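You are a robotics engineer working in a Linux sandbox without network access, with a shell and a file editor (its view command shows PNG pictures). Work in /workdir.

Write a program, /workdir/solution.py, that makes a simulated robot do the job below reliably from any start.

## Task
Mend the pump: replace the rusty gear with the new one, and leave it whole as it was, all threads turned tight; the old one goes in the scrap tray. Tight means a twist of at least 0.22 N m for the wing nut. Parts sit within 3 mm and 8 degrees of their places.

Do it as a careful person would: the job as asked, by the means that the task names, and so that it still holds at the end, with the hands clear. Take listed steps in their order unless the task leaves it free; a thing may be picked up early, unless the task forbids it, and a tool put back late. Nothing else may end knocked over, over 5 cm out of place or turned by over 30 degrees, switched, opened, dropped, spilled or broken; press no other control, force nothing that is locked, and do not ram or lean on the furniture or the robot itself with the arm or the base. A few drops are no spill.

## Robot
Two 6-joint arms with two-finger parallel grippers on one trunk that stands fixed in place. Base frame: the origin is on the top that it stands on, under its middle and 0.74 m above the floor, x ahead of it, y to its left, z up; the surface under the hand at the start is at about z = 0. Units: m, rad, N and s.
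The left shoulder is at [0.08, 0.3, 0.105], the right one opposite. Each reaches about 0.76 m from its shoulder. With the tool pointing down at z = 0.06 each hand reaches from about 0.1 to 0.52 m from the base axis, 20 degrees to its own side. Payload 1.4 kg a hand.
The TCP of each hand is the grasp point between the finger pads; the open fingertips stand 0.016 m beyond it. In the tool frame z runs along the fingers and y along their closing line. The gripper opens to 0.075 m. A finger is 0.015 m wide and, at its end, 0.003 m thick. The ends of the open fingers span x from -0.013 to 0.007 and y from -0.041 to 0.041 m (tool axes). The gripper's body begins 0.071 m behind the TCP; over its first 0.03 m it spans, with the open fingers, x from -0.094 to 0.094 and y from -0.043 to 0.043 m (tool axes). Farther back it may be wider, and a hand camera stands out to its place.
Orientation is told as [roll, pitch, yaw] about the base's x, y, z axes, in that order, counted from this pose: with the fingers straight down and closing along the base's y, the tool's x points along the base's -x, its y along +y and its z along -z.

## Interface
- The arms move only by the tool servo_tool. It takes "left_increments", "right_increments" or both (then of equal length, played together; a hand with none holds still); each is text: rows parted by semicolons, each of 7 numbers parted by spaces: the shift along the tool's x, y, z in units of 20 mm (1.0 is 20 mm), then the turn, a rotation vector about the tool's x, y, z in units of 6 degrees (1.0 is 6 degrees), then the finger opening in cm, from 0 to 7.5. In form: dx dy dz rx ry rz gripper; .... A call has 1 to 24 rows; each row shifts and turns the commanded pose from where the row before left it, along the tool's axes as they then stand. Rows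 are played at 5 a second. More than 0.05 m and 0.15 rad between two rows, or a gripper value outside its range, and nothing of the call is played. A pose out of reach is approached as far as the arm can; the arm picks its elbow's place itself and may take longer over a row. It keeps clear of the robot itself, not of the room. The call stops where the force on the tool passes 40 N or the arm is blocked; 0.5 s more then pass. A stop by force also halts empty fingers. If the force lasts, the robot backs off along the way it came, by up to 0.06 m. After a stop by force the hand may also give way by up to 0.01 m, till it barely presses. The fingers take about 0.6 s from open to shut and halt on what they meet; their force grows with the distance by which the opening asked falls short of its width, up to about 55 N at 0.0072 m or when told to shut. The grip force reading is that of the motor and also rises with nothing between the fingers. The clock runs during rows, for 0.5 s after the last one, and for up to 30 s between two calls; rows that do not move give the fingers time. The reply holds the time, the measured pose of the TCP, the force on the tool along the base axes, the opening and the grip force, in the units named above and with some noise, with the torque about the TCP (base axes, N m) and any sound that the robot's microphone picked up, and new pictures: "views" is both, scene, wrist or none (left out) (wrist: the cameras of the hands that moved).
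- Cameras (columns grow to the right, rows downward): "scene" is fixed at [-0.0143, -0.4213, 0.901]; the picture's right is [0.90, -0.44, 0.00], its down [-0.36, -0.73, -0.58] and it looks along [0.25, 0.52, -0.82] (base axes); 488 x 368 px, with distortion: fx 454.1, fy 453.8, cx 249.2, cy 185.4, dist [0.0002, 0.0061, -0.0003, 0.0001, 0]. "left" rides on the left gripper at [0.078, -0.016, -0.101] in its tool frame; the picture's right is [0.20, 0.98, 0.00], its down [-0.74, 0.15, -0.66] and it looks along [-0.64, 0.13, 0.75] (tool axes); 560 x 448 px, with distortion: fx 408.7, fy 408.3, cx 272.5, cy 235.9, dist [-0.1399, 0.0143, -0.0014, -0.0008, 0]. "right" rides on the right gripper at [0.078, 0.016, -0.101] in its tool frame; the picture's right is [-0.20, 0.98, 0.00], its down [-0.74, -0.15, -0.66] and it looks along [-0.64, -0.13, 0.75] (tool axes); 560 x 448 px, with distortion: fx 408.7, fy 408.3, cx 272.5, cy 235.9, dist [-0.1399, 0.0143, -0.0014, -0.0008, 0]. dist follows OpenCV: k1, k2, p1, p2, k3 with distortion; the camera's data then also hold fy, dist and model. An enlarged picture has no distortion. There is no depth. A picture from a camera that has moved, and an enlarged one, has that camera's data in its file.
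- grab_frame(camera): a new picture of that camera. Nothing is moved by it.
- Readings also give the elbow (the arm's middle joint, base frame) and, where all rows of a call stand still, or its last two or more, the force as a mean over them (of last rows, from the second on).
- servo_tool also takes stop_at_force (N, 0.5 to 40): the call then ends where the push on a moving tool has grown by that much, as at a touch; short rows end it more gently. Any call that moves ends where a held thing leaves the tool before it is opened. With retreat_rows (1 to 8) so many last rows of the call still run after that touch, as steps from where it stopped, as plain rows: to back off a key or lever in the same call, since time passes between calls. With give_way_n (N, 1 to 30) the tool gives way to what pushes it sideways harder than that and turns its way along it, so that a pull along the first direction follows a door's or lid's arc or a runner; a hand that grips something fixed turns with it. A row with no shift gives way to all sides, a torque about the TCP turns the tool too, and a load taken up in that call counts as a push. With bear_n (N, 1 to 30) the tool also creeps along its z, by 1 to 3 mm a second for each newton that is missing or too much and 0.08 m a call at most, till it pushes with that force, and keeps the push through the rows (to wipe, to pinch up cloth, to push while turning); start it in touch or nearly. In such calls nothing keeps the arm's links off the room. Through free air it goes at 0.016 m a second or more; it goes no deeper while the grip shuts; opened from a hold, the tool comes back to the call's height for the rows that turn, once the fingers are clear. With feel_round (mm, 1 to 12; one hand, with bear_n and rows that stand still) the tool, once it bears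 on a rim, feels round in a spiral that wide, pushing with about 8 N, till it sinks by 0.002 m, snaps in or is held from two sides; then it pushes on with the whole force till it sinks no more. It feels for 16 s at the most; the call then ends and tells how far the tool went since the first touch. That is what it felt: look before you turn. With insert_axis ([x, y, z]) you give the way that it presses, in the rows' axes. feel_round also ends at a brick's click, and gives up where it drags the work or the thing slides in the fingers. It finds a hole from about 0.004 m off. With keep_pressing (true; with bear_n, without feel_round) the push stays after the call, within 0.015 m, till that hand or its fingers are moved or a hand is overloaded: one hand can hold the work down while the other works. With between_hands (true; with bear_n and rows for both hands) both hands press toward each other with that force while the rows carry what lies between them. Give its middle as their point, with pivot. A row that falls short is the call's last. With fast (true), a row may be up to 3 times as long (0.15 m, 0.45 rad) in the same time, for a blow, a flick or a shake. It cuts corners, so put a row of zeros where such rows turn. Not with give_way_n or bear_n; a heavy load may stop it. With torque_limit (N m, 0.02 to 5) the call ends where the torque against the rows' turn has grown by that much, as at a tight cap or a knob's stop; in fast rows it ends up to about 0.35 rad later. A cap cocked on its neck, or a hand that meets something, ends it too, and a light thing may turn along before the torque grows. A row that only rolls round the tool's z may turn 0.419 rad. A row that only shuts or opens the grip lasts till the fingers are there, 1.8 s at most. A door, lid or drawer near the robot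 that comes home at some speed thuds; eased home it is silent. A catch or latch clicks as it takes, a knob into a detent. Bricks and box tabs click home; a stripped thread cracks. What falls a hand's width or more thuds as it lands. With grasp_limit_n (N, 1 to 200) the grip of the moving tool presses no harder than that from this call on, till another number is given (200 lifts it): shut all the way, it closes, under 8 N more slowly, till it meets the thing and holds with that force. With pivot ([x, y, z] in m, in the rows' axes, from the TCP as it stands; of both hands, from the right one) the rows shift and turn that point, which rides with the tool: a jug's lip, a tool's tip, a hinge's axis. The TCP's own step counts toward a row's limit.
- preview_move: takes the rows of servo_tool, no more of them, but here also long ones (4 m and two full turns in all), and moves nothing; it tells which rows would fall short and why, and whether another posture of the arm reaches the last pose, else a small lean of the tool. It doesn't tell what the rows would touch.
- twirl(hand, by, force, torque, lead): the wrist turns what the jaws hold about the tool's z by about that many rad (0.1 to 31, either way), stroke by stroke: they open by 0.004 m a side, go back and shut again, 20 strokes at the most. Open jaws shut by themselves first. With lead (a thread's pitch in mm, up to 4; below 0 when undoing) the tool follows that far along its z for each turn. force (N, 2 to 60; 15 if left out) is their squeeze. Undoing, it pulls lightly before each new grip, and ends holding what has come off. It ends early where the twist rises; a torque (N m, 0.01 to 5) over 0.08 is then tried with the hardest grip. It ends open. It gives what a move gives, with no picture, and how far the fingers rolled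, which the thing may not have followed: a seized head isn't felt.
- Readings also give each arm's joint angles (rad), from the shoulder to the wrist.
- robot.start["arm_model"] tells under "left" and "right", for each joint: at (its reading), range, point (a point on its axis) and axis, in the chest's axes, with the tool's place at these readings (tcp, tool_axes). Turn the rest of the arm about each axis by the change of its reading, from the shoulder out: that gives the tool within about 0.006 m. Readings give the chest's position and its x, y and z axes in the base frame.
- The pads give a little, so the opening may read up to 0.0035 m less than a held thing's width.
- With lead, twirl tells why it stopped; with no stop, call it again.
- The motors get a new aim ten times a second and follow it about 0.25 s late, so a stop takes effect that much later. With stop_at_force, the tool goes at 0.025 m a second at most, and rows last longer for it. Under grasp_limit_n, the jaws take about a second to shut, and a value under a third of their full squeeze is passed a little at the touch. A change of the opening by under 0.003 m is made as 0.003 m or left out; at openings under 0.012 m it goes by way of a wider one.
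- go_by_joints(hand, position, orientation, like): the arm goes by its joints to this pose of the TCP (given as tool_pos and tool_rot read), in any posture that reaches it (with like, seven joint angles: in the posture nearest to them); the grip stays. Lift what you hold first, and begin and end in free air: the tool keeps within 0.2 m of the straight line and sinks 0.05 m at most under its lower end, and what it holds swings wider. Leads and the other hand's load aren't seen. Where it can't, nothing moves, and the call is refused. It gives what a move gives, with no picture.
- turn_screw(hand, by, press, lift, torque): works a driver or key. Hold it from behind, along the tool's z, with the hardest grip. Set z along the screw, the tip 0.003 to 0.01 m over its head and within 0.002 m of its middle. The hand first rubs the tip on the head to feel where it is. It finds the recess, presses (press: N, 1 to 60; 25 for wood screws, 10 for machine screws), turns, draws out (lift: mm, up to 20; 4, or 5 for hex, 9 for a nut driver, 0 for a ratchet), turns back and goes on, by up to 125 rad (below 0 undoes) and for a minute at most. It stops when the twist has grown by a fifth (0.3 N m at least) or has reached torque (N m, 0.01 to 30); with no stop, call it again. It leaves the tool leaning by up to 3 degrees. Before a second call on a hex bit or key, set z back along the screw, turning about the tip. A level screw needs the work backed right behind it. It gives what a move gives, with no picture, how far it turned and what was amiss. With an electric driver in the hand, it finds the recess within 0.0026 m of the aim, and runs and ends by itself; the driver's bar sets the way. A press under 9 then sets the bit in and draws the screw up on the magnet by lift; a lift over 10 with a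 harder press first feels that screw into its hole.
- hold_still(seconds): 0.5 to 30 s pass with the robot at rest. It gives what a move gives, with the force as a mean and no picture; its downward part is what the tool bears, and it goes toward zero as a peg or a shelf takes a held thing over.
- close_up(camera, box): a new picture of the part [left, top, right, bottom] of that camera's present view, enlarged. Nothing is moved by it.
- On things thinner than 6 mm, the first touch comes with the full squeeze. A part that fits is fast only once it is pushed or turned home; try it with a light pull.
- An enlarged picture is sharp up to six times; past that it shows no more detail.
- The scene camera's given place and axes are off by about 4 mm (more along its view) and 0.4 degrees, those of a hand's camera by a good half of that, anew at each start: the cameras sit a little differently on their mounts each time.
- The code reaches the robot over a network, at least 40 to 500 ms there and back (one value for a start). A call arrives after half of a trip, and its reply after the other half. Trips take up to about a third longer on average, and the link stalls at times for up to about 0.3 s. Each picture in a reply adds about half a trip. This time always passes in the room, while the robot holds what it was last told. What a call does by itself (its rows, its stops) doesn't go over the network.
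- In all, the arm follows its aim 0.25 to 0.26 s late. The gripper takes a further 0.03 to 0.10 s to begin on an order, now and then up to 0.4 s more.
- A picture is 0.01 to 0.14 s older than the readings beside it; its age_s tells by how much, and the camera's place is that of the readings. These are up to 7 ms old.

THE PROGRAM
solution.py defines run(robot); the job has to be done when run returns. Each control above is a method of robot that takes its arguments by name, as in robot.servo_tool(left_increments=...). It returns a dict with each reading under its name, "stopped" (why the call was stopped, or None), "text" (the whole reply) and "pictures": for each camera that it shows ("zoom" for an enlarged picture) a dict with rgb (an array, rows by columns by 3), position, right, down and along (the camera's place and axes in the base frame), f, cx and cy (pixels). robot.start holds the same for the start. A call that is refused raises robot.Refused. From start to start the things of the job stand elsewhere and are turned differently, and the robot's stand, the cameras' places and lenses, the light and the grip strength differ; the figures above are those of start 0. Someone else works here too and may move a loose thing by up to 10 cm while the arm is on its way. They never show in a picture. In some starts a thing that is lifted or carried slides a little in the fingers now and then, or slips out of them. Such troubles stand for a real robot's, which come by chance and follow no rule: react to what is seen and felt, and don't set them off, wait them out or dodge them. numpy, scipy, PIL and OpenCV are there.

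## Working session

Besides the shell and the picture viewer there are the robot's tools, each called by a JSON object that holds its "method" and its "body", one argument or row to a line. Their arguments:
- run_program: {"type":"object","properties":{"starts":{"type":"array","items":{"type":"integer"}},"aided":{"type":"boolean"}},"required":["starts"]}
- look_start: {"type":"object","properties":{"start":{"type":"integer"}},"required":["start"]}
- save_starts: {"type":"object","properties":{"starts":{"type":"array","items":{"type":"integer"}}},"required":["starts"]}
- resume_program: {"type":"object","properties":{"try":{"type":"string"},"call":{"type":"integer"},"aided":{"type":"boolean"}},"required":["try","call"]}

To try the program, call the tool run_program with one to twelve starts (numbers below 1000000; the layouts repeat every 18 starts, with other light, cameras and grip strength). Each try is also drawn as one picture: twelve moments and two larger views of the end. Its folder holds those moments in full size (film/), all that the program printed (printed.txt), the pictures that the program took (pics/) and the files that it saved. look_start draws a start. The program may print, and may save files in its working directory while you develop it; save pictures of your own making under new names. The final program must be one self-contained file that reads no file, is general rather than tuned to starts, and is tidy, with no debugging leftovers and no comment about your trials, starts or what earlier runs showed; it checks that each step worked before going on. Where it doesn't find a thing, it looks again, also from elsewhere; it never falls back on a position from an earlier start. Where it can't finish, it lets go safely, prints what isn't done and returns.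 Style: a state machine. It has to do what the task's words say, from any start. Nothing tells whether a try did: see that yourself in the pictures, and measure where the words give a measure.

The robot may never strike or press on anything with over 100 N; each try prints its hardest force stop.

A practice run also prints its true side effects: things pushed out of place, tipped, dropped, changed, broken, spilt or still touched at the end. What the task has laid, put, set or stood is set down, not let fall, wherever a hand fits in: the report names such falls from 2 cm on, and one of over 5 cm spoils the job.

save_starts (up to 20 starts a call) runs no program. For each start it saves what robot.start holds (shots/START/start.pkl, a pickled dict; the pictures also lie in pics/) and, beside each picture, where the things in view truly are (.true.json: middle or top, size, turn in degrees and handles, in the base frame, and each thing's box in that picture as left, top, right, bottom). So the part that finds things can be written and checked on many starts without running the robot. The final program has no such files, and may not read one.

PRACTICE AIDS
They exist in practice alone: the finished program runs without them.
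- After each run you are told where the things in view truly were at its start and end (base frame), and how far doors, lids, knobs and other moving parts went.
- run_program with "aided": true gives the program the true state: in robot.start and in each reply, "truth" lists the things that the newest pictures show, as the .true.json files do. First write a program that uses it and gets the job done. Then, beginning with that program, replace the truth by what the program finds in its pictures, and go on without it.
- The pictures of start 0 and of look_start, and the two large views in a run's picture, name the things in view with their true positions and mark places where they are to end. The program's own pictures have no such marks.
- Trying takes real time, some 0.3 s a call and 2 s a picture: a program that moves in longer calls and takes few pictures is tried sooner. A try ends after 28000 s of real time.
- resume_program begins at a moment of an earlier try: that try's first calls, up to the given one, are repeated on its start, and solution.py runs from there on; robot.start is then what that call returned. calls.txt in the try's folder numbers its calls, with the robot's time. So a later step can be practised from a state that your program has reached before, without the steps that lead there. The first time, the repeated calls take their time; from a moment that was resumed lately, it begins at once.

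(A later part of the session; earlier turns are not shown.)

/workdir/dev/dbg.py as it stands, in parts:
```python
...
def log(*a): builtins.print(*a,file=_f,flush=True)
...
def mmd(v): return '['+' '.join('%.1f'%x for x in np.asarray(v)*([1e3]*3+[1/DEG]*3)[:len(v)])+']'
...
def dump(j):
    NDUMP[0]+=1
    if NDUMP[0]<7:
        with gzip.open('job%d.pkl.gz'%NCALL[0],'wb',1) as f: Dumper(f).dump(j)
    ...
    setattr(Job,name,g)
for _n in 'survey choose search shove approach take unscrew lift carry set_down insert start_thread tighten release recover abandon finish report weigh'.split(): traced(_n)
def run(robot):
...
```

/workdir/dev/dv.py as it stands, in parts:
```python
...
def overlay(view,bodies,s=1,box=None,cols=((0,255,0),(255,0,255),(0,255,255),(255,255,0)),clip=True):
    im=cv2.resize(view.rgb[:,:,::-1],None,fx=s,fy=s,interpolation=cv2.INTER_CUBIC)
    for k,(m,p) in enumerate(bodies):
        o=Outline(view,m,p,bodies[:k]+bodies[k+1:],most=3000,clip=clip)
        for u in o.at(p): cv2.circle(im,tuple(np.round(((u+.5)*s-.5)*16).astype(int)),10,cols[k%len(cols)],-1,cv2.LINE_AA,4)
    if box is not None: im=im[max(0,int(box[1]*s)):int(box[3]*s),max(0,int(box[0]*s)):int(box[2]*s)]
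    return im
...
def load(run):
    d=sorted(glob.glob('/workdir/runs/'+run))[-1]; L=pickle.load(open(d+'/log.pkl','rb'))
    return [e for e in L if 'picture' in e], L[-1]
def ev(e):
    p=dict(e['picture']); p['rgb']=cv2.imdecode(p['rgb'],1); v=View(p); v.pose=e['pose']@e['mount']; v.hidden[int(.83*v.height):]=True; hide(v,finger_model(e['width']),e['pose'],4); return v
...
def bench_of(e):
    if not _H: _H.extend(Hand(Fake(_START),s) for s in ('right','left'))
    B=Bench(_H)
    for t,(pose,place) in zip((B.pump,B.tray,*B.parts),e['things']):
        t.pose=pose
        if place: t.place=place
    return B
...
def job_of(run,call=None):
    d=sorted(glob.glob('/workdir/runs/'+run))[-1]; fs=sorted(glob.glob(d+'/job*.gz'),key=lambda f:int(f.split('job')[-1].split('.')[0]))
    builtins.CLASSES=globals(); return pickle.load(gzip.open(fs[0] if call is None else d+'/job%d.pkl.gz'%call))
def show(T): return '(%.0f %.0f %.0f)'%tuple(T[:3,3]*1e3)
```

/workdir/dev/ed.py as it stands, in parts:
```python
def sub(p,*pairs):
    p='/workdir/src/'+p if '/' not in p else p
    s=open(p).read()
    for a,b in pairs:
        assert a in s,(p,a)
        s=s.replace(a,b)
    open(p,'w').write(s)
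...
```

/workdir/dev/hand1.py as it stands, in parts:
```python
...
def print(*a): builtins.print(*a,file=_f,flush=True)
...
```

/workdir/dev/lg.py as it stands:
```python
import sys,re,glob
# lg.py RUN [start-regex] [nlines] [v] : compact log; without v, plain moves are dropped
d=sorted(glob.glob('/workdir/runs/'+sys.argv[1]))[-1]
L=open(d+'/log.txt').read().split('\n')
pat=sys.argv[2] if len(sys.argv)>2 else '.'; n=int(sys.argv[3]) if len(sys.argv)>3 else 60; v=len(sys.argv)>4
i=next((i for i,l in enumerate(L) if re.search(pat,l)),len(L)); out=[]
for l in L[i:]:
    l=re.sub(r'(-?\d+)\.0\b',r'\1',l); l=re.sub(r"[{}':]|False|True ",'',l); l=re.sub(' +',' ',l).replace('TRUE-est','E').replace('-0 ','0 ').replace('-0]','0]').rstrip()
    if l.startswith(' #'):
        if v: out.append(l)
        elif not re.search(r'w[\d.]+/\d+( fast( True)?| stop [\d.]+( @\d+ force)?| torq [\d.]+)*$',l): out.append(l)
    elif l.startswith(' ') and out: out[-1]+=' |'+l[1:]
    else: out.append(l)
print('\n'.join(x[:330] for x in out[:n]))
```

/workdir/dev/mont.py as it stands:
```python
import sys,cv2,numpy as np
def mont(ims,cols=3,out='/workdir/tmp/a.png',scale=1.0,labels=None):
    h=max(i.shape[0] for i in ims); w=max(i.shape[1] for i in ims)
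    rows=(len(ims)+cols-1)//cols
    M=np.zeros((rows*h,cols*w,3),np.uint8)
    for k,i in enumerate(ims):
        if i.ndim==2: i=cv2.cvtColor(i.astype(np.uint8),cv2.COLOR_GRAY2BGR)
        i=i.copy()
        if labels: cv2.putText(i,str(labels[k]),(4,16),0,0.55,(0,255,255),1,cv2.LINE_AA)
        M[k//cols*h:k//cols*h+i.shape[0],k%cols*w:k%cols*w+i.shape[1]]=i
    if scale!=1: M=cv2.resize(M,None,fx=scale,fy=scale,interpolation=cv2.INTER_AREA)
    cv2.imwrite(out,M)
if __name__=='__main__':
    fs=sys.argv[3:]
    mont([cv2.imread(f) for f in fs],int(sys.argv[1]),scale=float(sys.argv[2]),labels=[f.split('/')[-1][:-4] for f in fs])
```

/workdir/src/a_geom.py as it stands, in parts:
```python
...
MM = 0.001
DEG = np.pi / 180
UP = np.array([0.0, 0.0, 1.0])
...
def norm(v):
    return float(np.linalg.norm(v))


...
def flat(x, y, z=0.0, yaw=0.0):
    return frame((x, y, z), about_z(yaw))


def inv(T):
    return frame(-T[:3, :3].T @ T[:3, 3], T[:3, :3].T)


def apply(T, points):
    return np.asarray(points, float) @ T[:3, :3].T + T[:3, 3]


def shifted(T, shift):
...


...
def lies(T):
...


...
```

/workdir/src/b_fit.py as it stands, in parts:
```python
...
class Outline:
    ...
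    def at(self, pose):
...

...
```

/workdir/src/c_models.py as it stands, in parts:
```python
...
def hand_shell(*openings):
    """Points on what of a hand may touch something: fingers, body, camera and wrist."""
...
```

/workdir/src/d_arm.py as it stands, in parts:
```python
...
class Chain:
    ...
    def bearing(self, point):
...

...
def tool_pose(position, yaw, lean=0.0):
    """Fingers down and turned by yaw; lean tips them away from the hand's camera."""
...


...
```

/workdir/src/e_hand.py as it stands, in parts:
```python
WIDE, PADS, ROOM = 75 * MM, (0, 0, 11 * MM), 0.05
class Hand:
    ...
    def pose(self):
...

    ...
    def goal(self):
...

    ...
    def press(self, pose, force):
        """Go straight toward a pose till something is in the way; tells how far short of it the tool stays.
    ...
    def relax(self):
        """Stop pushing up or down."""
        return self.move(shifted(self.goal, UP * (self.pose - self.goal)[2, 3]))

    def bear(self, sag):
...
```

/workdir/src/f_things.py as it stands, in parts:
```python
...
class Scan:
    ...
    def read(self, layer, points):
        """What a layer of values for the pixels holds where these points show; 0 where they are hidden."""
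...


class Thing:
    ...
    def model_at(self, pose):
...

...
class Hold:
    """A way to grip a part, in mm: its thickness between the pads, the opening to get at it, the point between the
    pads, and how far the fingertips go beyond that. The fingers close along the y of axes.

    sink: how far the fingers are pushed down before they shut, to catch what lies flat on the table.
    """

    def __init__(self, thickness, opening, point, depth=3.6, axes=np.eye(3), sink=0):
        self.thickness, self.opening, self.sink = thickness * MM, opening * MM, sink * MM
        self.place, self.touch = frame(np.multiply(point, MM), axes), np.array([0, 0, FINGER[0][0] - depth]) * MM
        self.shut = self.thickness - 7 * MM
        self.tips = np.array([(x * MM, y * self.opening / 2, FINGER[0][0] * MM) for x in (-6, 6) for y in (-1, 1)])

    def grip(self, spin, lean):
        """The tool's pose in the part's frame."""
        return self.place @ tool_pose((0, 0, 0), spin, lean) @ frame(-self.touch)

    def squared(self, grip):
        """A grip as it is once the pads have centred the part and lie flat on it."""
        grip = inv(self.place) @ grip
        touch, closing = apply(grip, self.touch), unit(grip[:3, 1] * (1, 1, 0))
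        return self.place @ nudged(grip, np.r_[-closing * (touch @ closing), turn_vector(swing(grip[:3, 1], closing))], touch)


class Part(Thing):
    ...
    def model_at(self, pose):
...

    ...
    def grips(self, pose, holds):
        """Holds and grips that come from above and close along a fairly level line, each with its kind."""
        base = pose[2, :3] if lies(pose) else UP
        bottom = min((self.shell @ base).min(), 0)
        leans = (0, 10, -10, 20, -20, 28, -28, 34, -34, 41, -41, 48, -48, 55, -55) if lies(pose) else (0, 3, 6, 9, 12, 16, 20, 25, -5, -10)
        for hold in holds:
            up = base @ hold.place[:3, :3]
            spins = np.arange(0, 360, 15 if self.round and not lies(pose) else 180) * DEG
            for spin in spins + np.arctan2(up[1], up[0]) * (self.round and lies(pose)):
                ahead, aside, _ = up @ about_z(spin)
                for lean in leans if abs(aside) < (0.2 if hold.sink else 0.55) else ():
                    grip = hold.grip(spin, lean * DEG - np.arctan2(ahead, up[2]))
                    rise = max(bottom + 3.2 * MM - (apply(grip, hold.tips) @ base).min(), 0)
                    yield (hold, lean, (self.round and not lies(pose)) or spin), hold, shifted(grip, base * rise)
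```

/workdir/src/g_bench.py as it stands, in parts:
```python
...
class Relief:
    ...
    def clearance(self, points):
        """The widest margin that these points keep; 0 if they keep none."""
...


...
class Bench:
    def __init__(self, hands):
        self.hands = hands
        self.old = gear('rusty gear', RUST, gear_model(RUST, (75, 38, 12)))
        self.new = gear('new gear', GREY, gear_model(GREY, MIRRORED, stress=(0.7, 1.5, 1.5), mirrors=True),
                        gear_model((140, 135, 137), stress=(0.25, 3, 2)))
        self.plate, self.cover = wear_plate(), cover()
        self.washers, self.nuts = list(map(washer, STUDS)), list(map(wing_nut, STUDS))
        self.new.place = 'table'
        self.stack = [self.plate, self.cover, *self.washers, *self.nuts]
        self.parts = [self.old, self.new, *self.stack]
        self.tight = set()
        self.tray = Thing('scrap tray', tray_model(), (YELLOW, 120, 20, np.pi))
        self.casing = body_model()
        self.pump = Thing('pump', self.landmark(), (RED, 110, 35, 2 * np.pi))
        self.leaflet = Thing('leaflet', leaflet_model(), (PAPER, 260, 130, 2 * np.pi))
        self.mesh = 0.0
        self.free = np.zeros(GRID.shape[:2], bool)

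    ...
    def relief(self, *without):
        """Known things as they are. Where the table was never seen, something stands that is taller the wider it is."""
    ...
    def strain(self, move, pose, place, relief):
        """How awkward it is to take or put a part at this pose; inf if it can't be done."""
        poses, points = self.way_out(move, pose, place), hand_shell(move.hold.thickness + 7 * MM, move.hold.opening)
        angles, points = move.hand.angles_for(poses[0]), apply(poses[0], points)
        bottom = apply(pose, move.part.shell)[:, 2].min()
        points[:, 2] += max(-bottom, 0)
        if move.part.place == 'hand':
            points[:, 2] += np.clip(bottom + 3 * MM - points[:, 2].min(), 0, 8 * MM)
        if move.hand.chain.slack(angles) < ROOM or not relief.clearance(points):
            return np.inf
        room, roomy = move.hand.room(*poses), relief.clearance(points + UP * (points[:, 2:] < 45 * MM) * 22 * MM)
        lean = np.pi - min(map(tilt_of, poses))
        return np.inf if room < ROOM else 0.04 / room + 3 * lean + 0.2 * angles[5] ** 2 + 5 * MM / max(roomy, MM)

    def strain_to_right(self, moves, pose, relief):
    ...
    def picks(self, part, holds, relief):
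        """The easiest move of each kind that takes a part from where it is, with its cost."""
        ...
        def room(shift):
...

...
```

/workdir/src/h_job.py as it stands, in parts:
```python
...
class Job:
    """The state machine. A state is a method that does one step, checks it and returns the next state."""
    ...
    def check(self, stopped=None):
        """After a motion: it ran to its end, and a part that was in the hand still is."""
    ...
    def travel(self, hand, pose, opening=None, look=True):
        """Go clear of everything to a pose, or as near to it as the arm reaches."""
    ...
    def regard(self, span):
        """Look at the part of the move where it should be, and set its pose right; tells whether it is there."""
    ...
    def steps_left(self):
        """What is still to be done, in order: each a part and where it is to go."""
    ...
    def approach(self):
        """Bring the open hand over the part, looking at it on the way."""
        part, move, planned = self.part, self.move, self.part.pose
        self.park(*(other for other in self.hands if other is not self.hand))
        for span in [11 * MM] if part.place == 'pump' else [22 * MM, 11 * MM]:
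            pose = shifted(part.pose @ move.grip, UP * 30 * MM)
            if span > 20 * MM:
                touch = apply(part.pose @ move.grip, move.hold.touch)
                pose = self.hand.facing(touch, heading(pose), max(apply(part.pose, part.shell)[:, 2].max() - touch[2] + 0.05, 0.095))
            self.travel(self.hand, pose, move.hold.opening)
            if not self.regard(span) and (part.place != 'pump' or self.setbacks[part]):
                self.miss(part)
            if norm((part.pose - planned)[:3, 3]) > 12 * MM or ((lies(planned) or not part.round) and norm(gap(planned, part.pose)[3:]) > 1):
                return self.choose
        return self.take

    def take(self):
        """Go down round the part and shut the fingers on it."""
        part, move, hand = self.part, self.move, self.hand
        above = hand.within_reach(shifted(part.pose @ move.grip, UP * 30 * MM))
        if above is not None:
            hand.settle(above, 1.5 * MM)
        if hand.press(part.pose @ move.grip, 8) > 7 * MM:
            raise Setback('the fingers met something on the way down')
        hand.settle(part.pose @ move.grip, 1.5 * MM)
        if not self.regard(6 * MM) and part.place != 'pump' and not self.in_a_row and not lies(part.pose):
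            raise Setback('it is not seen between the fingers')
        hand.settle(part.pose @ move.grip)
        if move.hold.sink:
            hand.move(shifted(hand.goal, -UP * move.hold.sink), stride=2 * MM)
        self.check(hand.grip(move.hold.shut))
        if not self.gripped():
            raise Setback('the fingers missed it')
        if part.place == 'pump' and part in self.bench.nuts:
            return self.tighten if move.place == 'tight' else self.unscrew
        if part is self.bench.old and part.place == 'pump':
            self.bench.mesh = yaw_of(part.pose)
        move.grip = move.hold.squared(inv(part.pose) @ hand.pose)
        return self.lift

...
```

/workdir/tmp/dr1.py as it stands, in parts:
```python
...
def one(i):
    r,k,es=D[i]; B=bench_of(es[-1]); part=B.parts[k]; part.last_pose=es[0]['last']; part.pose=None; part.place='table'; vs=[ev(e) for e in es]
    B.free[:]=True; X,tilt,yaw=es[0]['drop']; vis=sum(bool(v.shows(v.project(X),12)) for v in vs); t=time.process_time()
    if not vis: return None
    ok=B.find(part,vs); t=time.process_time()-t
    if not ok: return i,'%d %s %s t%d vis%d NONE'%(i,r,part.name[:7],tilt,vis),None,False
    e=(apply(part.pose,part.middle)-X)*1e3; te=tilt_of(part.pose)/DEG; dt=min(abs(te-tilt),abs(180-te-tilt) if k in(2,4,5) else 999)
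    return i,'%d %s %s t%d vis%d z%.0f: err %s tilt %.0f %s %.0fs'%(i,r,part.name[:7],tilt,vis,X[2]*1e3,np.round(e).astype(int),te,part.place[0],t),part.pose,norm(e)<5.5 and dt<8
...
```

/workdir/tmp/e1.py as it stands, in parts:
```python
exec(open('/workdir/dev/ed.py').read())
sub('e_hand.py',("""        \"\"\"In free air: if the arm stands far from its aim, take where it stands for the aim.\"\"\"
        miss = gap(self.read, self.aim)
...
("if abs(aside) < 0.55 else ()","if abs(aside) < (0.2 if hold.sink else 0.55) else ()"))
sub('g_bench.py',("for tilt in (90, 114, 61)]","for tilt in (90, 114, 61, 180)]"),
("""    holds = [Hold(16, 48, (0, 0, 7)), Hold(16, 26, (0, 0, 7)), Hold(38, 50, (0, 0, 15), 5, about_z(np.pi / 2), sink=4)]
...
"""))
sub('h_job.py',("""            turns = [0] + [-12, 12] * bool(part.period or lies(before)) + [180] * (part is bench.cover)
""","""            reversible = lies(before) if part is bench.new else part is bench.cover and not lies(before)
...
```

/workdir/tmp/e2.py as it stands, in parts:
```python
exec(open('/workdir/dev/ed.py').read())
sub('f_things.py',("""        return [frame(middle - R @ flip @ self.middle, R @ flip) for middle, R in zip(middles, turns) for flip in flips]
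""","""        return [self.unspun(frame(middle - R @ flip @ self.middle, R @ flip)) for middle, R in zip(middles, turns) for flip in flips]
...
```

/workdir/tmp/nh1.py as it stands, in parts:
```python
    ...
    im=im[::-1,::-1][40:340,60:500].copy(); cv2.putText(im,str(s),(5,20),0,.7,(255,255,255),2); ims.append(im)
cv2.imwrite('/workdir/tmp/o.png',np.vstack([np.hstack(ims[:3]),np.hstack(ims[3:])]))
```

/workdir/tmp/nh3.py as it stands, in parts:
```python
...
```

```bash
cd /workdir; cat > tmp/fs2.py <<'E'
exec(open('/workdir/dev/dv.py').read())
for s,c in ((155,435),(156,476),(152,530)):
    j=job_of('021_start%d'%s,c); B=j.bench; nut=j.part; r=B.relief(nut); print(s,show(nut.pose),[h.chain.base for h in j.hands])
    print([(round(c,2),m.hand.side,k) for k,(c,m) in enumerate(B.picks(nut,nut.holds[:1],r))][:8])
E
OMP_NUM_THREADS=1 python3 tmp/fs2.py | sed 's/np.float64//g'; for s in 152 156; do grep -A1 -E "^(APPROACH|TIGHTEN|UNSCREW) wing" runs/021_start$s/log.txt | grep -v "^--" | cut -c1-60 | paste - - | cut -c1-130; echo; done
```

```text
155 (344 14 98) [array([ 0.0601, -0.3001,  0.    ]), array([0.0601, 0.2999, 0.    ])]
[((1.89), 'left', 0), ((2.01), 'left', 1), ((2.14), 'left', 2), ((2.21), 'left', 3), ((2.29), 'left', 4), ((2.42), 'left', 5), ((2.51), 'right', 6), ((2.53), 'right', 7)]
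156 (334 -39 95) [array([ 0.0601, -0.3002,  0.    ]), array([0.0601, 0.2998, 0.    ])]
[((3.61), 'left', 0), ((3.63), 'left', 1), ((3.69), 'left', 2), ((3.7), 'left', 3), ((3.74), 'left', 4), ((3.77), 'right', 5), ((3.77), 'right', 6), ((3.84), 'right', 7)]
152 (348 55 93) [array([ 0.0601, -0.3   ,  0.    ]), array([0.0601, 0.3   , 0.    ])]
[((3.62), 'right', 0), ((3.62), 'left', 1), ((3.65), 'right', 2), ((3.72), 'left', 3), ((3.75), 'right', 4), ((3.79), 'left', 5), ((3.81), 'right', 6), ((3.82), 'left', 7)]
APPROACH wing nut table TRUE-est[-0.0 -0.0 0.9] dy0 tilt0/0	 #28 l t111 n29 [347.5 57.5 141.8] y-89.5 t7.1 lag[0.1 1.5 0
UNSCREW wing nut table TRUE-est[-0.0 -0.0 0.9] dy-0 tilt0/0	 #36 l t124 n18 [347.8 55.7 111.1] y48.8 t3.2 lag[-0.1 2.0 -
APPROACH wing nut table TRUE-est[-0.0 -0.0 0.9] dy0 tilt0/0	 #80 l t260 n10 [346.6 175.8 141.2] y-90.0 t1.6 lag[-1.2 -2.
UNSCREW wing nut table TRUE-est[-0.0 -0.0 0.9] dy1 tilt0/0	 #87 l t274 n21 [348.3 179.4 110.8] y66.8 t0.2 lag[0.6 0.3 -
APPROACH wing nut pump 	 #348 l t861 n18 [353.9 268.5 101.3] y-26.3 t0.4 lag[-2.9 -1
APPROACH wing nut table TRUE-est[1.2 -0.2 1.0] dy-2 tilt90/8	 #354 l t898 n10 [428.1 293.5 106.9] y-44.1 t1.4 lag[-4.2 0.
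APPROACH wing nut table TRUE-est[1.0 -0.5 -0.0] dy1 tilt90/9	 #370 l t951 n8 [437.4 294.6 106.8] y-45.3 t2.4 lag[0.6 -0.4
APPROACH wing nut pump TRUE-est[-1.4 -3.0 -0.1] dy0 tilt0/0	 #388 l t990 n17 [377.6 277.1 101.4] y21.3 t0.1 lag[0.5 0.8 
APPROACH wing nut tight TRUE-est[-0.0 -0.0 1.0] dy-0 tilt0/0	 #416 l t1035 n2 [348.7 178.5 147.3] y-110.0 t3.6 lag[0.8 -1
TIGHTEN wing nut tight TRUE-est[-0.0 -0.0 1.0] dy-1 tilt0/0	 #422 l t1047 n11 [350.3 176.4 116.0] y70.9 t2.8 lag[2.3 -2.
APPROACH wing nut pump TRUE-est[108.1 124.6 93.9] dy-75 tilt	 #460 l t1173 n18 [236.3 76.9 103.0] y-82.9 t0.4 lag[-1.0 -0
APPROACH wing nut tight TRUE-est[-0.0 -0.0 1.0] dy-2 tilt0/0	 #490 l t1244 n34 [206.2 386.7 182.1] y30.9 t13.2 lag[-7.5 -
TIGHTEN wing nut tight TRUE-est[-0.0 -0.0 1.0] dy-1 tilt0/0	 #503 r t1269 n6 [348.3 51.3 116.7] y-39.1 t4.2 lag[0.8 -3.2
APPROACH wing nut tight TRUE-est[-0.0 -0.0 0.9] dy16 tilt0/0	 #533 r t1380 n2 [351.4 56.2 142.2] y22.0 t12.0 lag[4.9 3.0 
TIGHTEN wing nut tight TRUE-est[-0.0 -0.0 0.9] dy1 tilt0/0	 #546 r t1395 n11 [347.1 52.5 111.1] y35.6 t7.2 lag[1.5 0.1 

APPROACH wing nut table TRUE-est[-0.0 -0.0 0.8] dy0 tilt0/0	 #28 r t127 n30 [334.3 -40.0 141.9] y89.9 t5.2 lag[0.6 0.1 0
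UNSCREW wing nut table TRUE-est[-0.0 -0.0 0.8] dy-1 tilt0/0	 #34 r t140 n6 [333.3 -38.7 109.9] y132.7 t0.4 lag[-0.8 0.7 
APPROACH wing nut table TRUE-est[-0.0 -0.0 0.8] dy0 tilt0/0	 #72 r t272 n25 [198.7 -385.7 178.8] y-32.2 t8.8 lag[-1.6 1.
UNSCREW wing nut table TRUE-est[-0.0 -0.0 0.8] dy1 tilt0/0	 #83 l t300 n19 [332.6 84.4 110.2] y50.9 t0.5 lag[-1.6 0.2 -
APPROACH wing nut pump TRUE-est[0.6 1.7 -0.1] dy0 tilt0/0	 #333 r t961 n27 [196.0 -384.8 186.1] y-31.6 t8.9 lag[-1.7 1
APPROACH wing nut tight TRUE-est[-0.0 -0.0 1.0] dy-0 tilt0/0	 #359 l t1020 n4 [337.9 87.2 149.8] y-127.1 t15.4 lag[1.6 0.
TIGHTEN wing nut tight TRUE-est[-0.0 -0.0 1.0] dy-1 tilt0/0	 #367 l t1038 n11 [333.3 79.6 120.0] y52.5 t16.0 lag[1.1 -2.
APPROACH wing nut pump TRUE-est[0.4 -0.6 -0.2] dy0 tilt0/0	 #409 l t1182 n23 [200.8 387.2 177.4] y29.7 t5.1 lag[-0.2 1.
APPROACH wing nut tight TRUE-est[-0.0 -0.0 1.0] dy1 tilt0/0	 #442 r t1255 n22 [197.7 -384.8 186.6] y-32.2 t8.9 lag[-0.7 
TIGHTEN wing nut tight TRUE-est[-0.0 -0.0 1.0] dy-1 tilt0/0	 #456 l t1286 n6 [333.0 -40.4 119.5] y-140.3 t1.6 lag[-0.8 -
APPROACH wing nut tight TRUE-est[-0.0 -0.0 1.0] dy-13 tilt0/	 #479 l t1364 n2 [328.3 -38.7 145.9] y-50.5 t11.2 lag[-4.8 -
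TIGHTEN wing nut tight TRUE-est[-0.0 -0.0 1.0] dy-0 tilt0/0	 #490 l t1387 n11 [333.5 -40.6 113.3] y-140.3 t0.6 lag[-0.8 
```

```bash
cd /workdir; python3 dev/lg.py 021_start161 "APPROACH new gear" 6 v | cut -c1-200; cat > tmp/v1.py <<'E'
exec(open('/workdir/dev/dv.py').read())
L,_=load('021_start161'); ims=[]
es=[e for e in L if e['part']==1 and e['state'] in('approach','take','lift')]
for e in es[:12]:
    v=ev(e); B=bench_of(e); f=[p for n,p in e['fits'] if n=='new gear']
    im=overlay(v,[(B.new.model_at(f[-1]),f[-1])],1) if f else v.rgb[:,:,::-1].copy()
    t=[t for t in e['truth'] if t['name']=='new gear']
    im=im[:380].copy(); cv2.putText(im,'%d %s %s'%(e['call'],e['state'],t and (np.round(np.array(t[0]['centre'])*1e3),t[0]['tilt'])),(5,20),0,.55,(0,0,255),2); ims.append(cv2.resize(im,None,fx=.75,fy=.75))
cv2.imwrite('/workdir/tmp/o.png',np.vstack([np.hstack(ims[i:i+4]) for i in (0,4,8)]))
E
OMP_NUM_THREADS=1 python3 tmp/v1.py
```

```text
APPROACH new gear pump E[0.2 0.3 0.5] dy0 tilt0/0
 #208 r t581 n20 [216.6 -371.1 178.9] y-32.7 t4.2 lag[-3.7 2.2 2.5] F[0.6 -0.6 1.4] Tz0.00 w0/0
 #210 l t588 n27 [373.7 23.5 142.5] y-50.7 t8.4 lag[-1.6 0.9 -0.7] F[-1.4 0.8 0.4] Tz0.02 w21.8/22 |spot new gear 0.41/220 [-0.7 0.8 0 0 0 0.4]
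 #211 l t590 n4 [396.4 -1.4 93.7] y-50.8 t11.2 lag[-2.8 1.4 0] F[-1.5 -0.1 0.3] Tz-0.01 w21.8/22 |spot new gear 0.07/204 [-2.4 -9.4 0 0 0 -11.4]
WEIGH new gear pump E[1.7 -54.5 -14.5] dy-7 tilt114/0 the new gear is not where it was
RECOVER new gear pump E[1.7 -54.5 -14.5] dy-7 tilt114/0
```

View /workdir/tmp/o.png

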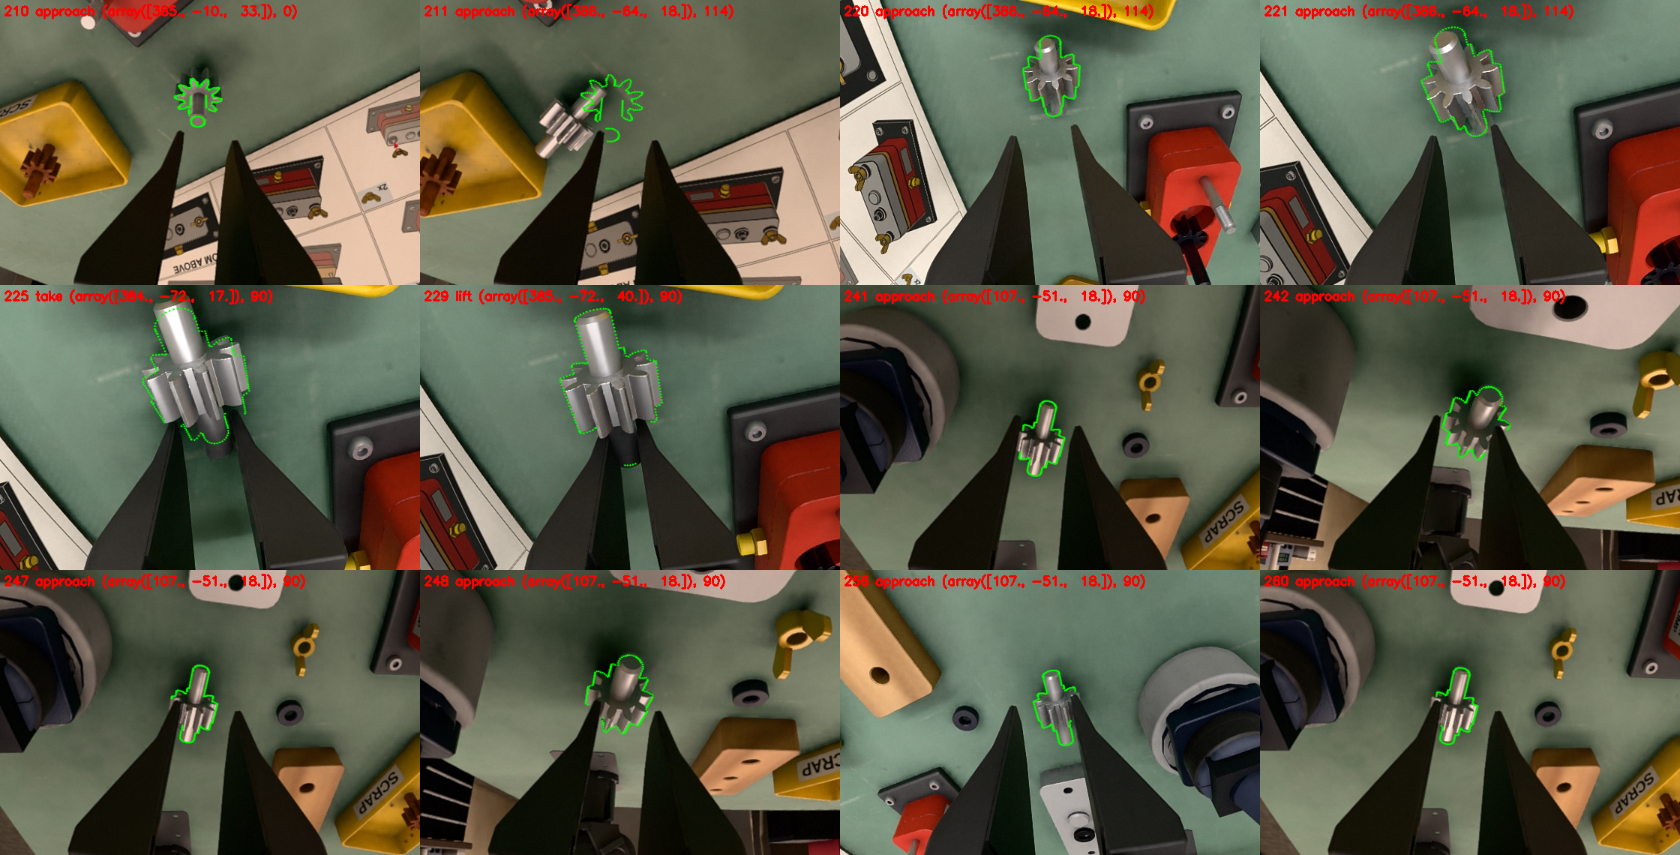

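```bash
cd /workdir; python3 dev/lg.py 021_start152 "WEIGH wing nut table.*slipped" 8 | cut -c1-330;  python3 dev/lg.py 021_start152 "APPROACH wing nut pump" 60 v | cut -c1-190 | grep -v "^RECOVER\|^CHOOSE"
```

```text
WEIGH wing nut table E[1.4 -4.8 -7.9] dy21 tilt0/0 it slipped out of the fingers
RECOVER wing nut table E[1.4 -4.8 -7.9] dy21 tilt0/0
CHOOSE wing nut table E[1.4 -4.8 -7.9] dy21 tilt0/0
SEARCH wing nut table E[1.4 -4.8 -7.9] dy21 tilt0/0 |sight 0.66/543 [-0.6 0.1 -0.3 0 0.4 -0.1] |sight 0.63/700 [-0.5 -0.5 0 -0.1 0.1 0] |sight 0.63/566 [-0.1 0.7 -0.7 0.3 0 0.1] |seek wing nut [239.9 54.2 0] y95.9 t0 T0 5.2s
CHOOSE wing nut table E[0.2 0.5 -0.2] dy0 tilt0/0
APPROACH wing nut table E[0 0 0.9] dy0 tilt0/0 |sight 0.61/404 [1.1 -0.4 0.3 -0.1 -0.2 0.1] |onpump wing nut 0.65/158 [0 0.2 0.4 0 0 0.2]
TAKE wing nut table E[0 0 0.9] dy0 tilt0/0 |sight 0.58/408 [0 -0.4 0.1 0 -0.1 -0.1] |onpump wing nut 0.62/148 [0.1 0.3 -0.2 -0.1 0 -0.7]
UNSCREW wing nut table E[0 0 0.9] dy1 tilt0/0 |sight 0.61/416 [0.9 0.6 -0.2 0.1 -0.1 0.2]
APPROACH wing nut pump
 #348 l t861 n18 [353.9 268.5 101.3] y-26.3 t0.4 lag[-2.9 -1.9 -1] F[-3.8 0.3 -3] Tz0.04 w47.7/48 stops so far 1, the hardest at 40 N |spot wing nut 0.02/174 [7.3 -2.4 0 0 0 12]
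WEIGH wing nut pump E[79.6 12.8 -2.1] dy72 tilt90/0 the wing nut is not where it was
 #349 l t862 n2 [354.1 268.8 101.2] y-26.3 t0.4 lag[-2.6 -1.7 -1.1] F[-2.4 0.5 -0.4] Tz0.03 w47.7/48 stops so far 1, the hardest at 40 N
 #350 l t864 n4 [355.6 269.6 126.2] y-26.4 t0.4 lag[-1.1 -0.9 -1.2] F[-0.9 0 -0.9] Tz-0.01 w47.7/48 stops so far 1, the hardest at 40 N
SEARCH wing nut pump E[79.6 12.8 -2.1] dy72 tilt90/0
 #351 l t866 n7 [322.5 266 172.9] y-7.5 t7.9 lag[-0.1 -1 -0.7] F[1.4 -0.5 1.5] Tz-0.04 w0/0 stops so far 1, the hardest at 40 N |sight 0.63/588 [0.1 -1.3 0.3 -0.3 -0.2 -0.1]
 #352 l t870 n10 [336.4 236.2 175.9] y52.7 t7.7 lag[-0.4 -0.2 -0.4] F[-0.5 -1 -0.2] Tz-0.02 w0/0 stops so far 1, the hardest at 40 N |sight 0.61/213 [-0.1 -0.4 -0.2 -0.3 -0.1 -0.1]
 #353 l t875 n19 [342.4 293.5 176.5] y-67 t7.8 lag[-1.9 -1 -0.1] F[-1.5 0.7 -1.2] Tz0.03 w0/0 stops so far 1, the hardest at 40 N |sight 0.57/558 [0.1 -0.1 0.3 0 -0.2 0.3] |seek wing nut [46
APPROACH wing nut table E[1.2 -0.2 1] dy-2 tilt90/87
 #354 l t898 n10 [428.1 293.5 106.9] y-44.1 t1.4 lag[-4.2 0.3 -0.7] F[-2.8 -0.1 -0.1] Tz-0.04 w49.7/50 stops so far 1, the hardest at 40 N |spot wing nut 0.52/137 [0.9 1.1 0.6 0.5 -0.7 0.7]
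 #355 l t901 n11 [446.3 281.9 49.2] y-50.8 t41.5 lag[-1.8 0.9 -1.8] F[1 0 1.1] Tz0.02 w49.7/50 stops so far 1, the hardest at 40 N |spot wing nut 0.56/154 [0.4 0 -0.3 -1.8 0 -2.3]
TAKE wing nut table E[-0.3 -1.5 1] dy0 tilt90/88
 #356 l t902 n1 [448.5 282.4 51.9] y-52.9 t43.5 lag[-0.5 0.4 1.7] F[0.7 -0.7 -0.2] Tz0.03 w49.7/50 stops so far 1, the hardest at 40 N
 #357 l t903 n1 [450.1 281.6 51.1] y-52.9 t43.5 lag[1.1 -0.4 0.9] F[-1.2 -0.7 0.3] Tz0.01 w49.7/50 stops so far 1, the hardest at 40 N
 #358 l t906 n12 [448.3 281.9 20.9] y-52.8 t43.2 lag[-0.8 -0.1 0.7] F[-0.5 -0.4 0.8] Tz0.05 w49.7/50 stop 8 stops so far 1, the hardest at 40 N |spot wing nut 0.53/174 [0.8 -0.4 -0.9 -1.9 0.
 #360 l t907 n1 [449.5 281.5 17.8] y-52.1 t43.6 lag[-0.4 -0.7 -1.1] F[-2.9 -0.4 2.3] Tz-0.03 w49.7/50 stops so far 1, the hardest at 40 N
 #361 l t908 n1 [450.1 282.4 17.8] y-51.6 t44.1 lag[0.2 0.3 -1.1] F[-2.4 -0.4 0] Tz0.00 w49.7/50 stops so far 1, the hardest at 40 N
 #362 l t909 n1 [450.5 281.3 18.6] y-52.2 t44.5 lag[0.6 -0.8 -0.3] F[1.8 1 -0.1] Tz-0.02 w49.7/50 stops so far 1, the hardest at 40 N
 #363 l t910 n2 [450.8 281.1 17.6] y-52.3 t44.6 lag[0.9 -1 2.8] F[0.4 1.2 3.7] Tz-0.03 w49.7/50 stops so far 1, the hardest at 40 N
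 #364 l t911 n2 [450.7 280.7 17.1] y-52.2 t44.7 lag[0.8 -1.4 2.3] F[0.7 -0.4 1.5] Tz-0.05 w30.8/30 stops so far 1, the hardest at 40 N
WEIGH wing nut table E[2.9 0.9 2] dy0 tilt94/89 the fingers missed it
 #365 l t912 n2 [452.4 282.5 17.6] y-52.4 t45 lag[2.5 0.4 2.7] F[-2 0 2] Tz-0.02 w49.9/50 stops so far 1, the hardest at 40 N
 #366 l t914 n4 [452.1 281.6 43.6] y-52.4 t44.8 lag[2.1 -0.5 0] F[-0.5 -0.3 -2.3] Tz-0.01 w49.9/50 stops so far 1, the hardest at 40 N
SEARCH wing nut table E[2.9 -0.1 2] dy1 tilt90/89
 #367 l t918 n14 [405.6 271 172.1] y-4.9 t11.8 lag[2.3 -1.1 1.7] F[-3.5 1.3 -2.1] Tz0.01 w0/0 stops so far 1, the hardest at 40 N |sight 0.00/0 [0 0 0 0 0 0]
 #368 l t921 n10 [420.2 240.8 174.3] y55.4 t11.3 lag[1.6 -0.6 -0.1] F[2.2 -0.4 1.4] Tz-0.02 w0/0 stops so far 1, the hardest at 40 N |sight 0.00/0 [0 0 0 0 0 0]
 #369 l t926 n19 [425 298.9 174.8] y-64.4 t11.3 lag[1.6 -0.8 0.5] F[0 0 -0.1] Tz0.02 w0/0 stops so far 1, the hardest at 40 N |sight 0.64/628 [0.5 -0.1 0.3 0.1 0.2 0.2] |seek wing nut [468.1
APPROACH wing nut table E[1 -0.5 0] dy1 tilt90/90
 #370 l t951 n8 [437.4 294.6 106.8] y-45.3 t2.4 lag[0.6 -0.4 2.6] F[-3.2 0 -1.5] Tz-0.03 w50.4/50 stops so far 1, the hardest at 40 N |spot wing nut 0.51/126 [0 1.1 0 0 0 -2]
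 #371 l t954 n8 [455.9 282.5 51.7] y-46.6 t20.2 lag[0.7 0.5 2.8] F[-0.3 0.1 1.1] Tz0.03 w50.4/50 stops so far 1, the hardest at 40 N |spot wing nut 0.56/121 [-0.9 0.2 0 0 0 -3.3]
TAKE wing nut table E[1.3 -2.4 0] dy6 tilt90/90
 #372 l t955 n1 [455.8 283.1 47.7] y-50.2 t20.1 lag[0.7 0.2 -1.3] F[-3.4 -0.8 0.2] Tz0.01 w50.4/50 stops so far 1, the hardest at 40 N
 #373 l t956 n1 [455.7 282.7 49.1] y-50.2 t20.1 lag[0.6 -0.1 0.2] F[-2.5 -0.9 -1.6] Tz0.05 w50.4/50 stops so far 1, the hardest at 40 N
 #374 l t959 n12 [455.1 281.1 19.4] y-50.4 t20.1 lag[-0.1 -1.7 0.4] F[0.2 0.6 1.2] Tz0.05 w50.4/50 stop 8 stops so far 1, the hardest at 40 N
 #375 l t960 n1 [454.8 282.6 18.2] y-50.2 t20 lag[-0.4 -0.3 -0.7] F[-0.9 0.6 -0.1] Tz0.02 w50.4/50 stops so far 1, the hardest at 40 N |spot wing nut 0.52/140 [-0.1 -0.2 0 0 0 -2.7]
 #377 l t961 n1 [456.2 283.2 19] y-52.9 t20.2 lag[0.6 -0.1 0.1] F[-2 0.2 -1.4] Tz0.03 w50.4/50 stops so far 1, the hardest at 40 N
 #378 l t962 n2 [455.8 282.7 17.4] y-52.9 t20 lag[0.2 -0.5 2.5] F[-2.3 -0.4 2.7] Tz0.00 w50.4/50 stops so far 1, the hardest at 40 N
 #379 l t963 n2 [455.7 283.3 16.3] y-52.7 t20.1 lag[0 0 1.4] F[1.3 0.3 4.6] Tz-0.02 w36.7/30 stops so far 1, the hardest at 40 N
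LIFT wing nut table E[1 -1.5 0] dy8 tilt90/90
 #380 l t965 n7 [456.7 282.8 38.8] y-53 t20.1 lag[1.1 -0.5 -2.4] F[1.3 -0.4 -1.7] Tz-0.04 w36.7/30 stops so far 1, the hardest at 40 N |inhand 0.58/117 0.59/117 [0.3 0.2 0.1 -4.8 0 1.6] E[1 
CARRY wing nut table E[1 -1.3 -1.4] dy8 tilt90/90
 #382 l t975 n31 [398.7 282 48.8] y98.8 t39.6 lag[-0.3 -0.9 0] F[0.1 0 1.2] Tz-0.04 w36.7/30 stops so far 1, the hardest at 40 N
SET_DOWN wing nut table E[-1.8 -1.3 -1.3] dy1 tilt31/31 |inhand 0.63/120 0.63/117 [0.3 0.1 0 1 0 -0.5] E[-1.8 -1.1 -1.4] dy0 tilt31/31
 #383 l t979 n15 [399.6 281.1 25.4] y99.6 t40.8 lag[0.5 -2 1.4] F[0 -0.7 -0.8] Tz0.02 w36.7/30 stop 4 @12 force stops so far 1, the hardest at 40 N
 #384 l t981 n5 [400.9 277.8 25.1] y99.5 t43.1 lag[1.8 -5.3 1.3] F[0.1 0.1 -0.5] Tz-0.05 w36.7/30 stop 8 @5 force stops so far 1, the hardest at 40 N
RELEASE wing nut table E[-0.9 -1.1 -0.9] dy-1 tilt27/27
 #385 l t982 n1 [401 278.3 25.4] y99.5 t42.8 lag[1.8 -4.8 0.4] F[0.7 1 -1.6] Tz-0.01 w36.7/30 stops so far 1, the hardest at 40 N
 #386 l t983 n2 [400.9 278.1 25.6] y99.1 t42.5 lag[1.7 -4.9 0.7] F[2.3 1.4 -0.7] Tz0.00 w49.7/50 stops so far 1, the hardest at 40 N
 #387 l t984 n5 [401.2 279.1 59.8] y99.3 t42.5 lag[2 -3.9 -0.6] F[1.9 0.2 -1.9] Tz0.03 w49.7/50 stops so far 1, the hardest at 40 N |spot wing nut 0.30/289 [-2.6 10.3 0 0 0 -7.1]
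APPROACH wing nut pump E[-1.4 -3 -0.1] dy0 tilt0/0
 #388 l t990 n17 [377.6 277.1 101.4] y21.3 t0.1 lag[0.5 0.8 -0.6] F[-1.4 -0.1 -0.7] Tz0.03 w49.7/48 stops so far 1, the hardest at 40 N |spot wing nut 0.69/171 [-1.2 -1.3 0 0 0 -0.2]
 #389 l t992 n4 [398 283.9 49.4] y21 t0.1 lag[-0.1 0.4 1.4] F[0.7 -0.6 1] Tz0.01 w49.7/48 stops so far 1, the hardest at 40 N |spot wing nut 0.69/151 [0.9 -0.3 0 0 0 0.2]
```

```bash
cd /workdir; cat > tmp/e3.py <<'E'
exec(open('/workdir/dev/ed.py').read())
sub('e_hand.py',("""        \"\"\"Stop pushing up or down.\"\"\"
        return self.move(shifted(self.goal, UP * (self.pose - self.goal)[2, 3]))
""","""        \"\"\"Stop pushing down.\"\"\"
        if self.goal[2, 3] < self.pose[2, 3]:
            self.move(shifted(self.goal, UP * (self.pose - self.goal)[2, 3]))
"""))
sub('g_bench.py',("""        lean = np.pi - min(map(tilt_of, poses))
        return np.inf if room < ROOM else 0.04 / room + 3 * lean + 0.2 * angles[5] ** 2 + 5 * MM / max(roomy, MM)
""","""        lean, cramp = np.pi - min(map(tilt_of, poses)), 5 * MM / max(roomy, MM)
        if place == 'pump' and move.part in self.nuts:
            cramp = 20 * max(norm((pose[:3, 3] - move.hand.chain.base)[:2]) - 0.36, 0)
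        return np.inf if room < ROOM else 0.04 / room + 3 * lean + 0.2 * angles[5] ** 2 + cramp
"""),("sink=4)","grounded=True)"))
sub('f_things.py',("    sink: how far the fingers are pushed down before they shut, to catch what lies flat on the table.","    grounded: the fingertips are set on the table before they shut, to catch what lies flat on it."),
("axes=np.eye(3), sink=0):","axes=np.eye(3), grounded=False):"),
("self.thickness, self.opening, self.sink = thickness * MM, opening * MM, sink * MM","self.thickness, self.opening, self.grounded = thickness * MM, opening * MM, grounded"),
("0.2 if hold.sink else","0.2 if hold.grounded else"))
sub('h_job.py',("""        if move.hold.sink:
            hand.move(shifted(hand.goal, -UP * move.hold.sink), stride=2 * MM)
""","""        if move.hold.grounded:
            hand.press(shifted(hand.goal, -UP * 12 * MM), 4)
            hand.move(shifted(hand.goal, -UP * 2 * MM))
"""),
("""            if not self.regard(span) and (part.place != 'pump' or self.setbacks[part]):
""","""            must_show = self.setbacks[part] if part.place == 'pump' else span > 20 * MM or not lies(planned)
            if not self.regard(span) and must_show:
"""))
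E
python3 tmp/e3.py; cat > dev/lab3.py <<'E'

RNG=[None]; LEFT={}; TIMES={'new gear':2,'wing nut':2,'washer':1,'cover':1}
def lab_steps(s):
    B=s.bench
    if not LEFT: LEFT.update({p:TIMES[p.name] for p in (B.new,B.nuts[1],B.nuts[0],B.washers[1],B.washers[0],B.cover)}); LEFT[B.washers[0]]=0
    return [(p,'table') for p,n in LEFT.items() if n>=0][:1]
Job.steps_left=lab_steps
def lab_carry(s):
    part,move,hand,B=s.part,s.move,s.hand,s.bench
    if RNG[0] is None: RNG[0]=np.random.default_rng(int(abs(s.robot.start['left_force'][0])*1e3+abs(s.robot.start['right_force'][1])*1e5+abs(s.robot.start['left_tool_pos'][2])*1e7))
    rng=RNG[0]; small=part in B.nuts+B.washers
    if lies(part.pose) or move.hold is not part.holds[0] or LEFT.get(part,-1)<0 or s.steps_left()[0][0] is not part: return _carry(s)
    LEFT[part]-=1; log('LAB',part.name,'in hand, left',LEFT[part]); s.in_a_row=0; s.setbacks[part]=0; part.failures=[]; part.foiled=[]
    if LEFT[part]<0: return _carry(s)
    relief=B.relief(); close=rng.uniform()<0.5
    for k in range(300):
        x,y=rng.uniform(-1,1,2)*((.13,.09) if close and k<150 else (.22,.2)); at=apply(B.pump.pose,(x,y,0))
        if at[0]<0.13 or norm(at[:2]-B.tray.pose[:2,3])<0.12: continue
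        tilt=rng.uniform(25,40)*rng.choice([-1,1])*DEG if part is not B.cover else rng.uniform(-20,20)*DEG
        z=rng.uniform(25,70)*MM if small else rng.uniform(8,20)*MM if part is B.new else rng.uniform(115,125)*MM
        if small and close: z=rng.uniform(40,125)*MM
        if part is B.cover and abs(y)>0.045 or part is B.cover and abs(x)>0.07: continue
        tool=tool_pose(at+UP*(z+move.grip[2,3]),hand.chain.bearing(at)+rng.uniform(-80,80)*DEG,tilt); P=tool@inv(move.grip)
        if hand.room(tool)>0.08 and relief.clearance(np.vstack([apply(P,part.shell),apply(tool,hand_shell(move.hold.opening))]))>=4*MM: break
    else: LEFT[part]+=1; return _carry(s)
    s.travel(hand,tool); log('DROP',part.name,mmd(apply(inv(B.pump.pose),P[:3,3])))
    hand.grip(move.hold.opening,5); hand.grip(move.hold.opening-4*MM,2)
    s.check(); return s.carry
_carry=Job.carry
Job.carry=lab_carry
_weigh=Job.weigh
def lab_weigh(s,e):
    nxt=_weigh(s,e)
    if s.in_a_row>7 and not s.holding and s.part in LEFT and s.part.place!='pump':
        log('LAB',s.part.name,'GIVEN UP'); LEFT[s.part]=-1; s.in_a_row=0; s.given_up=False
        if s.part.pose is None: s.part.pose=flat(-.15,0,-.2)
    return nxt
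Job.weigh=lab_weigh
E
sed -i 's/if NDUMP\[0\]<7:/if NDUMP[0]<30:/' dev/dbg.py; ./dev/mk.sh dev/lab3.py; OMP_NUM_THREADS=1 python3 tmp/nh3.py | head -8; OMP_NUM_THREADS=1 python3 tmp/fs2.py | sed 's/np.float64//g'; du -sh runs; df -h /workdir | tail -1
```

```text
139 301 new gear ('(127 -176 23)', 89)
  plan None 0.3s shove ('right', '(74 -174 23)', 150, 0, array([35., 20.,  0.])) 0.8s
  plan None 0.3s shove ('right', '(101 -108 23)', 0, 0, array([ 45., -78.,   0.])) 0.4s
  plan ('left', 1, 'table', 0, '(320 360 0)') 0.4s shove ('right', '(139 -183 23)', 120, 0, array([ 28., -28.,   0.])) 0.3s
140 204 rusty gear ('(18 140 13)', 88)
  plan None 0.1s shove ('left', '(17 194 18)', 150, 0, array([ 20., -35.,   0.])) 0.6s
  plan None 0.1s shove ('left', '(28 160 18)', -150, 0, array([ 28., -28.,   0.])) 0.4s
  plan None 0.2s shove None 0.2s
155 (344 14 98) [array([ 0.0601, -0.3001,  0.    ]), array([0.0601, 0.2999, 0.    ])]
5.4G	runs
/dev/vda        252G  7.1G   75G   9% /Traceback (most recent call last):
  File "/workdir/tmp/fs2.py", line 4, in <module>
    print([(round(c,2),m.hand.side,k) for k,(c,m) in enumerate(B.picks(nut,nut.holds[:1],r))][:8])
                                                               ~~~~~~~^^^^^^^^^^^^^^^^^^^^^
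  File "/workdir/src/g_bench.py", line 278, in picks
    for hand, (kind, hold, grip) in itertools.product(self.hands, part.grips(part.pose, holds)):
                                    ~~~~~~~~~~~~~~~~~^^^^^^^^^^^^^^^^^^^^^^^^^^^^^^^^^^^^^^^^^^
  File "/workdir/src/f_things.py", line 331, in grips
    for lean in leans if abs(aside) < (0.2 if hold.grounded else 0.55) else ():
                                              ^^^^^^^^^^^^^
AttributeError: 'Hold' object has no attribute 'grounded'
```

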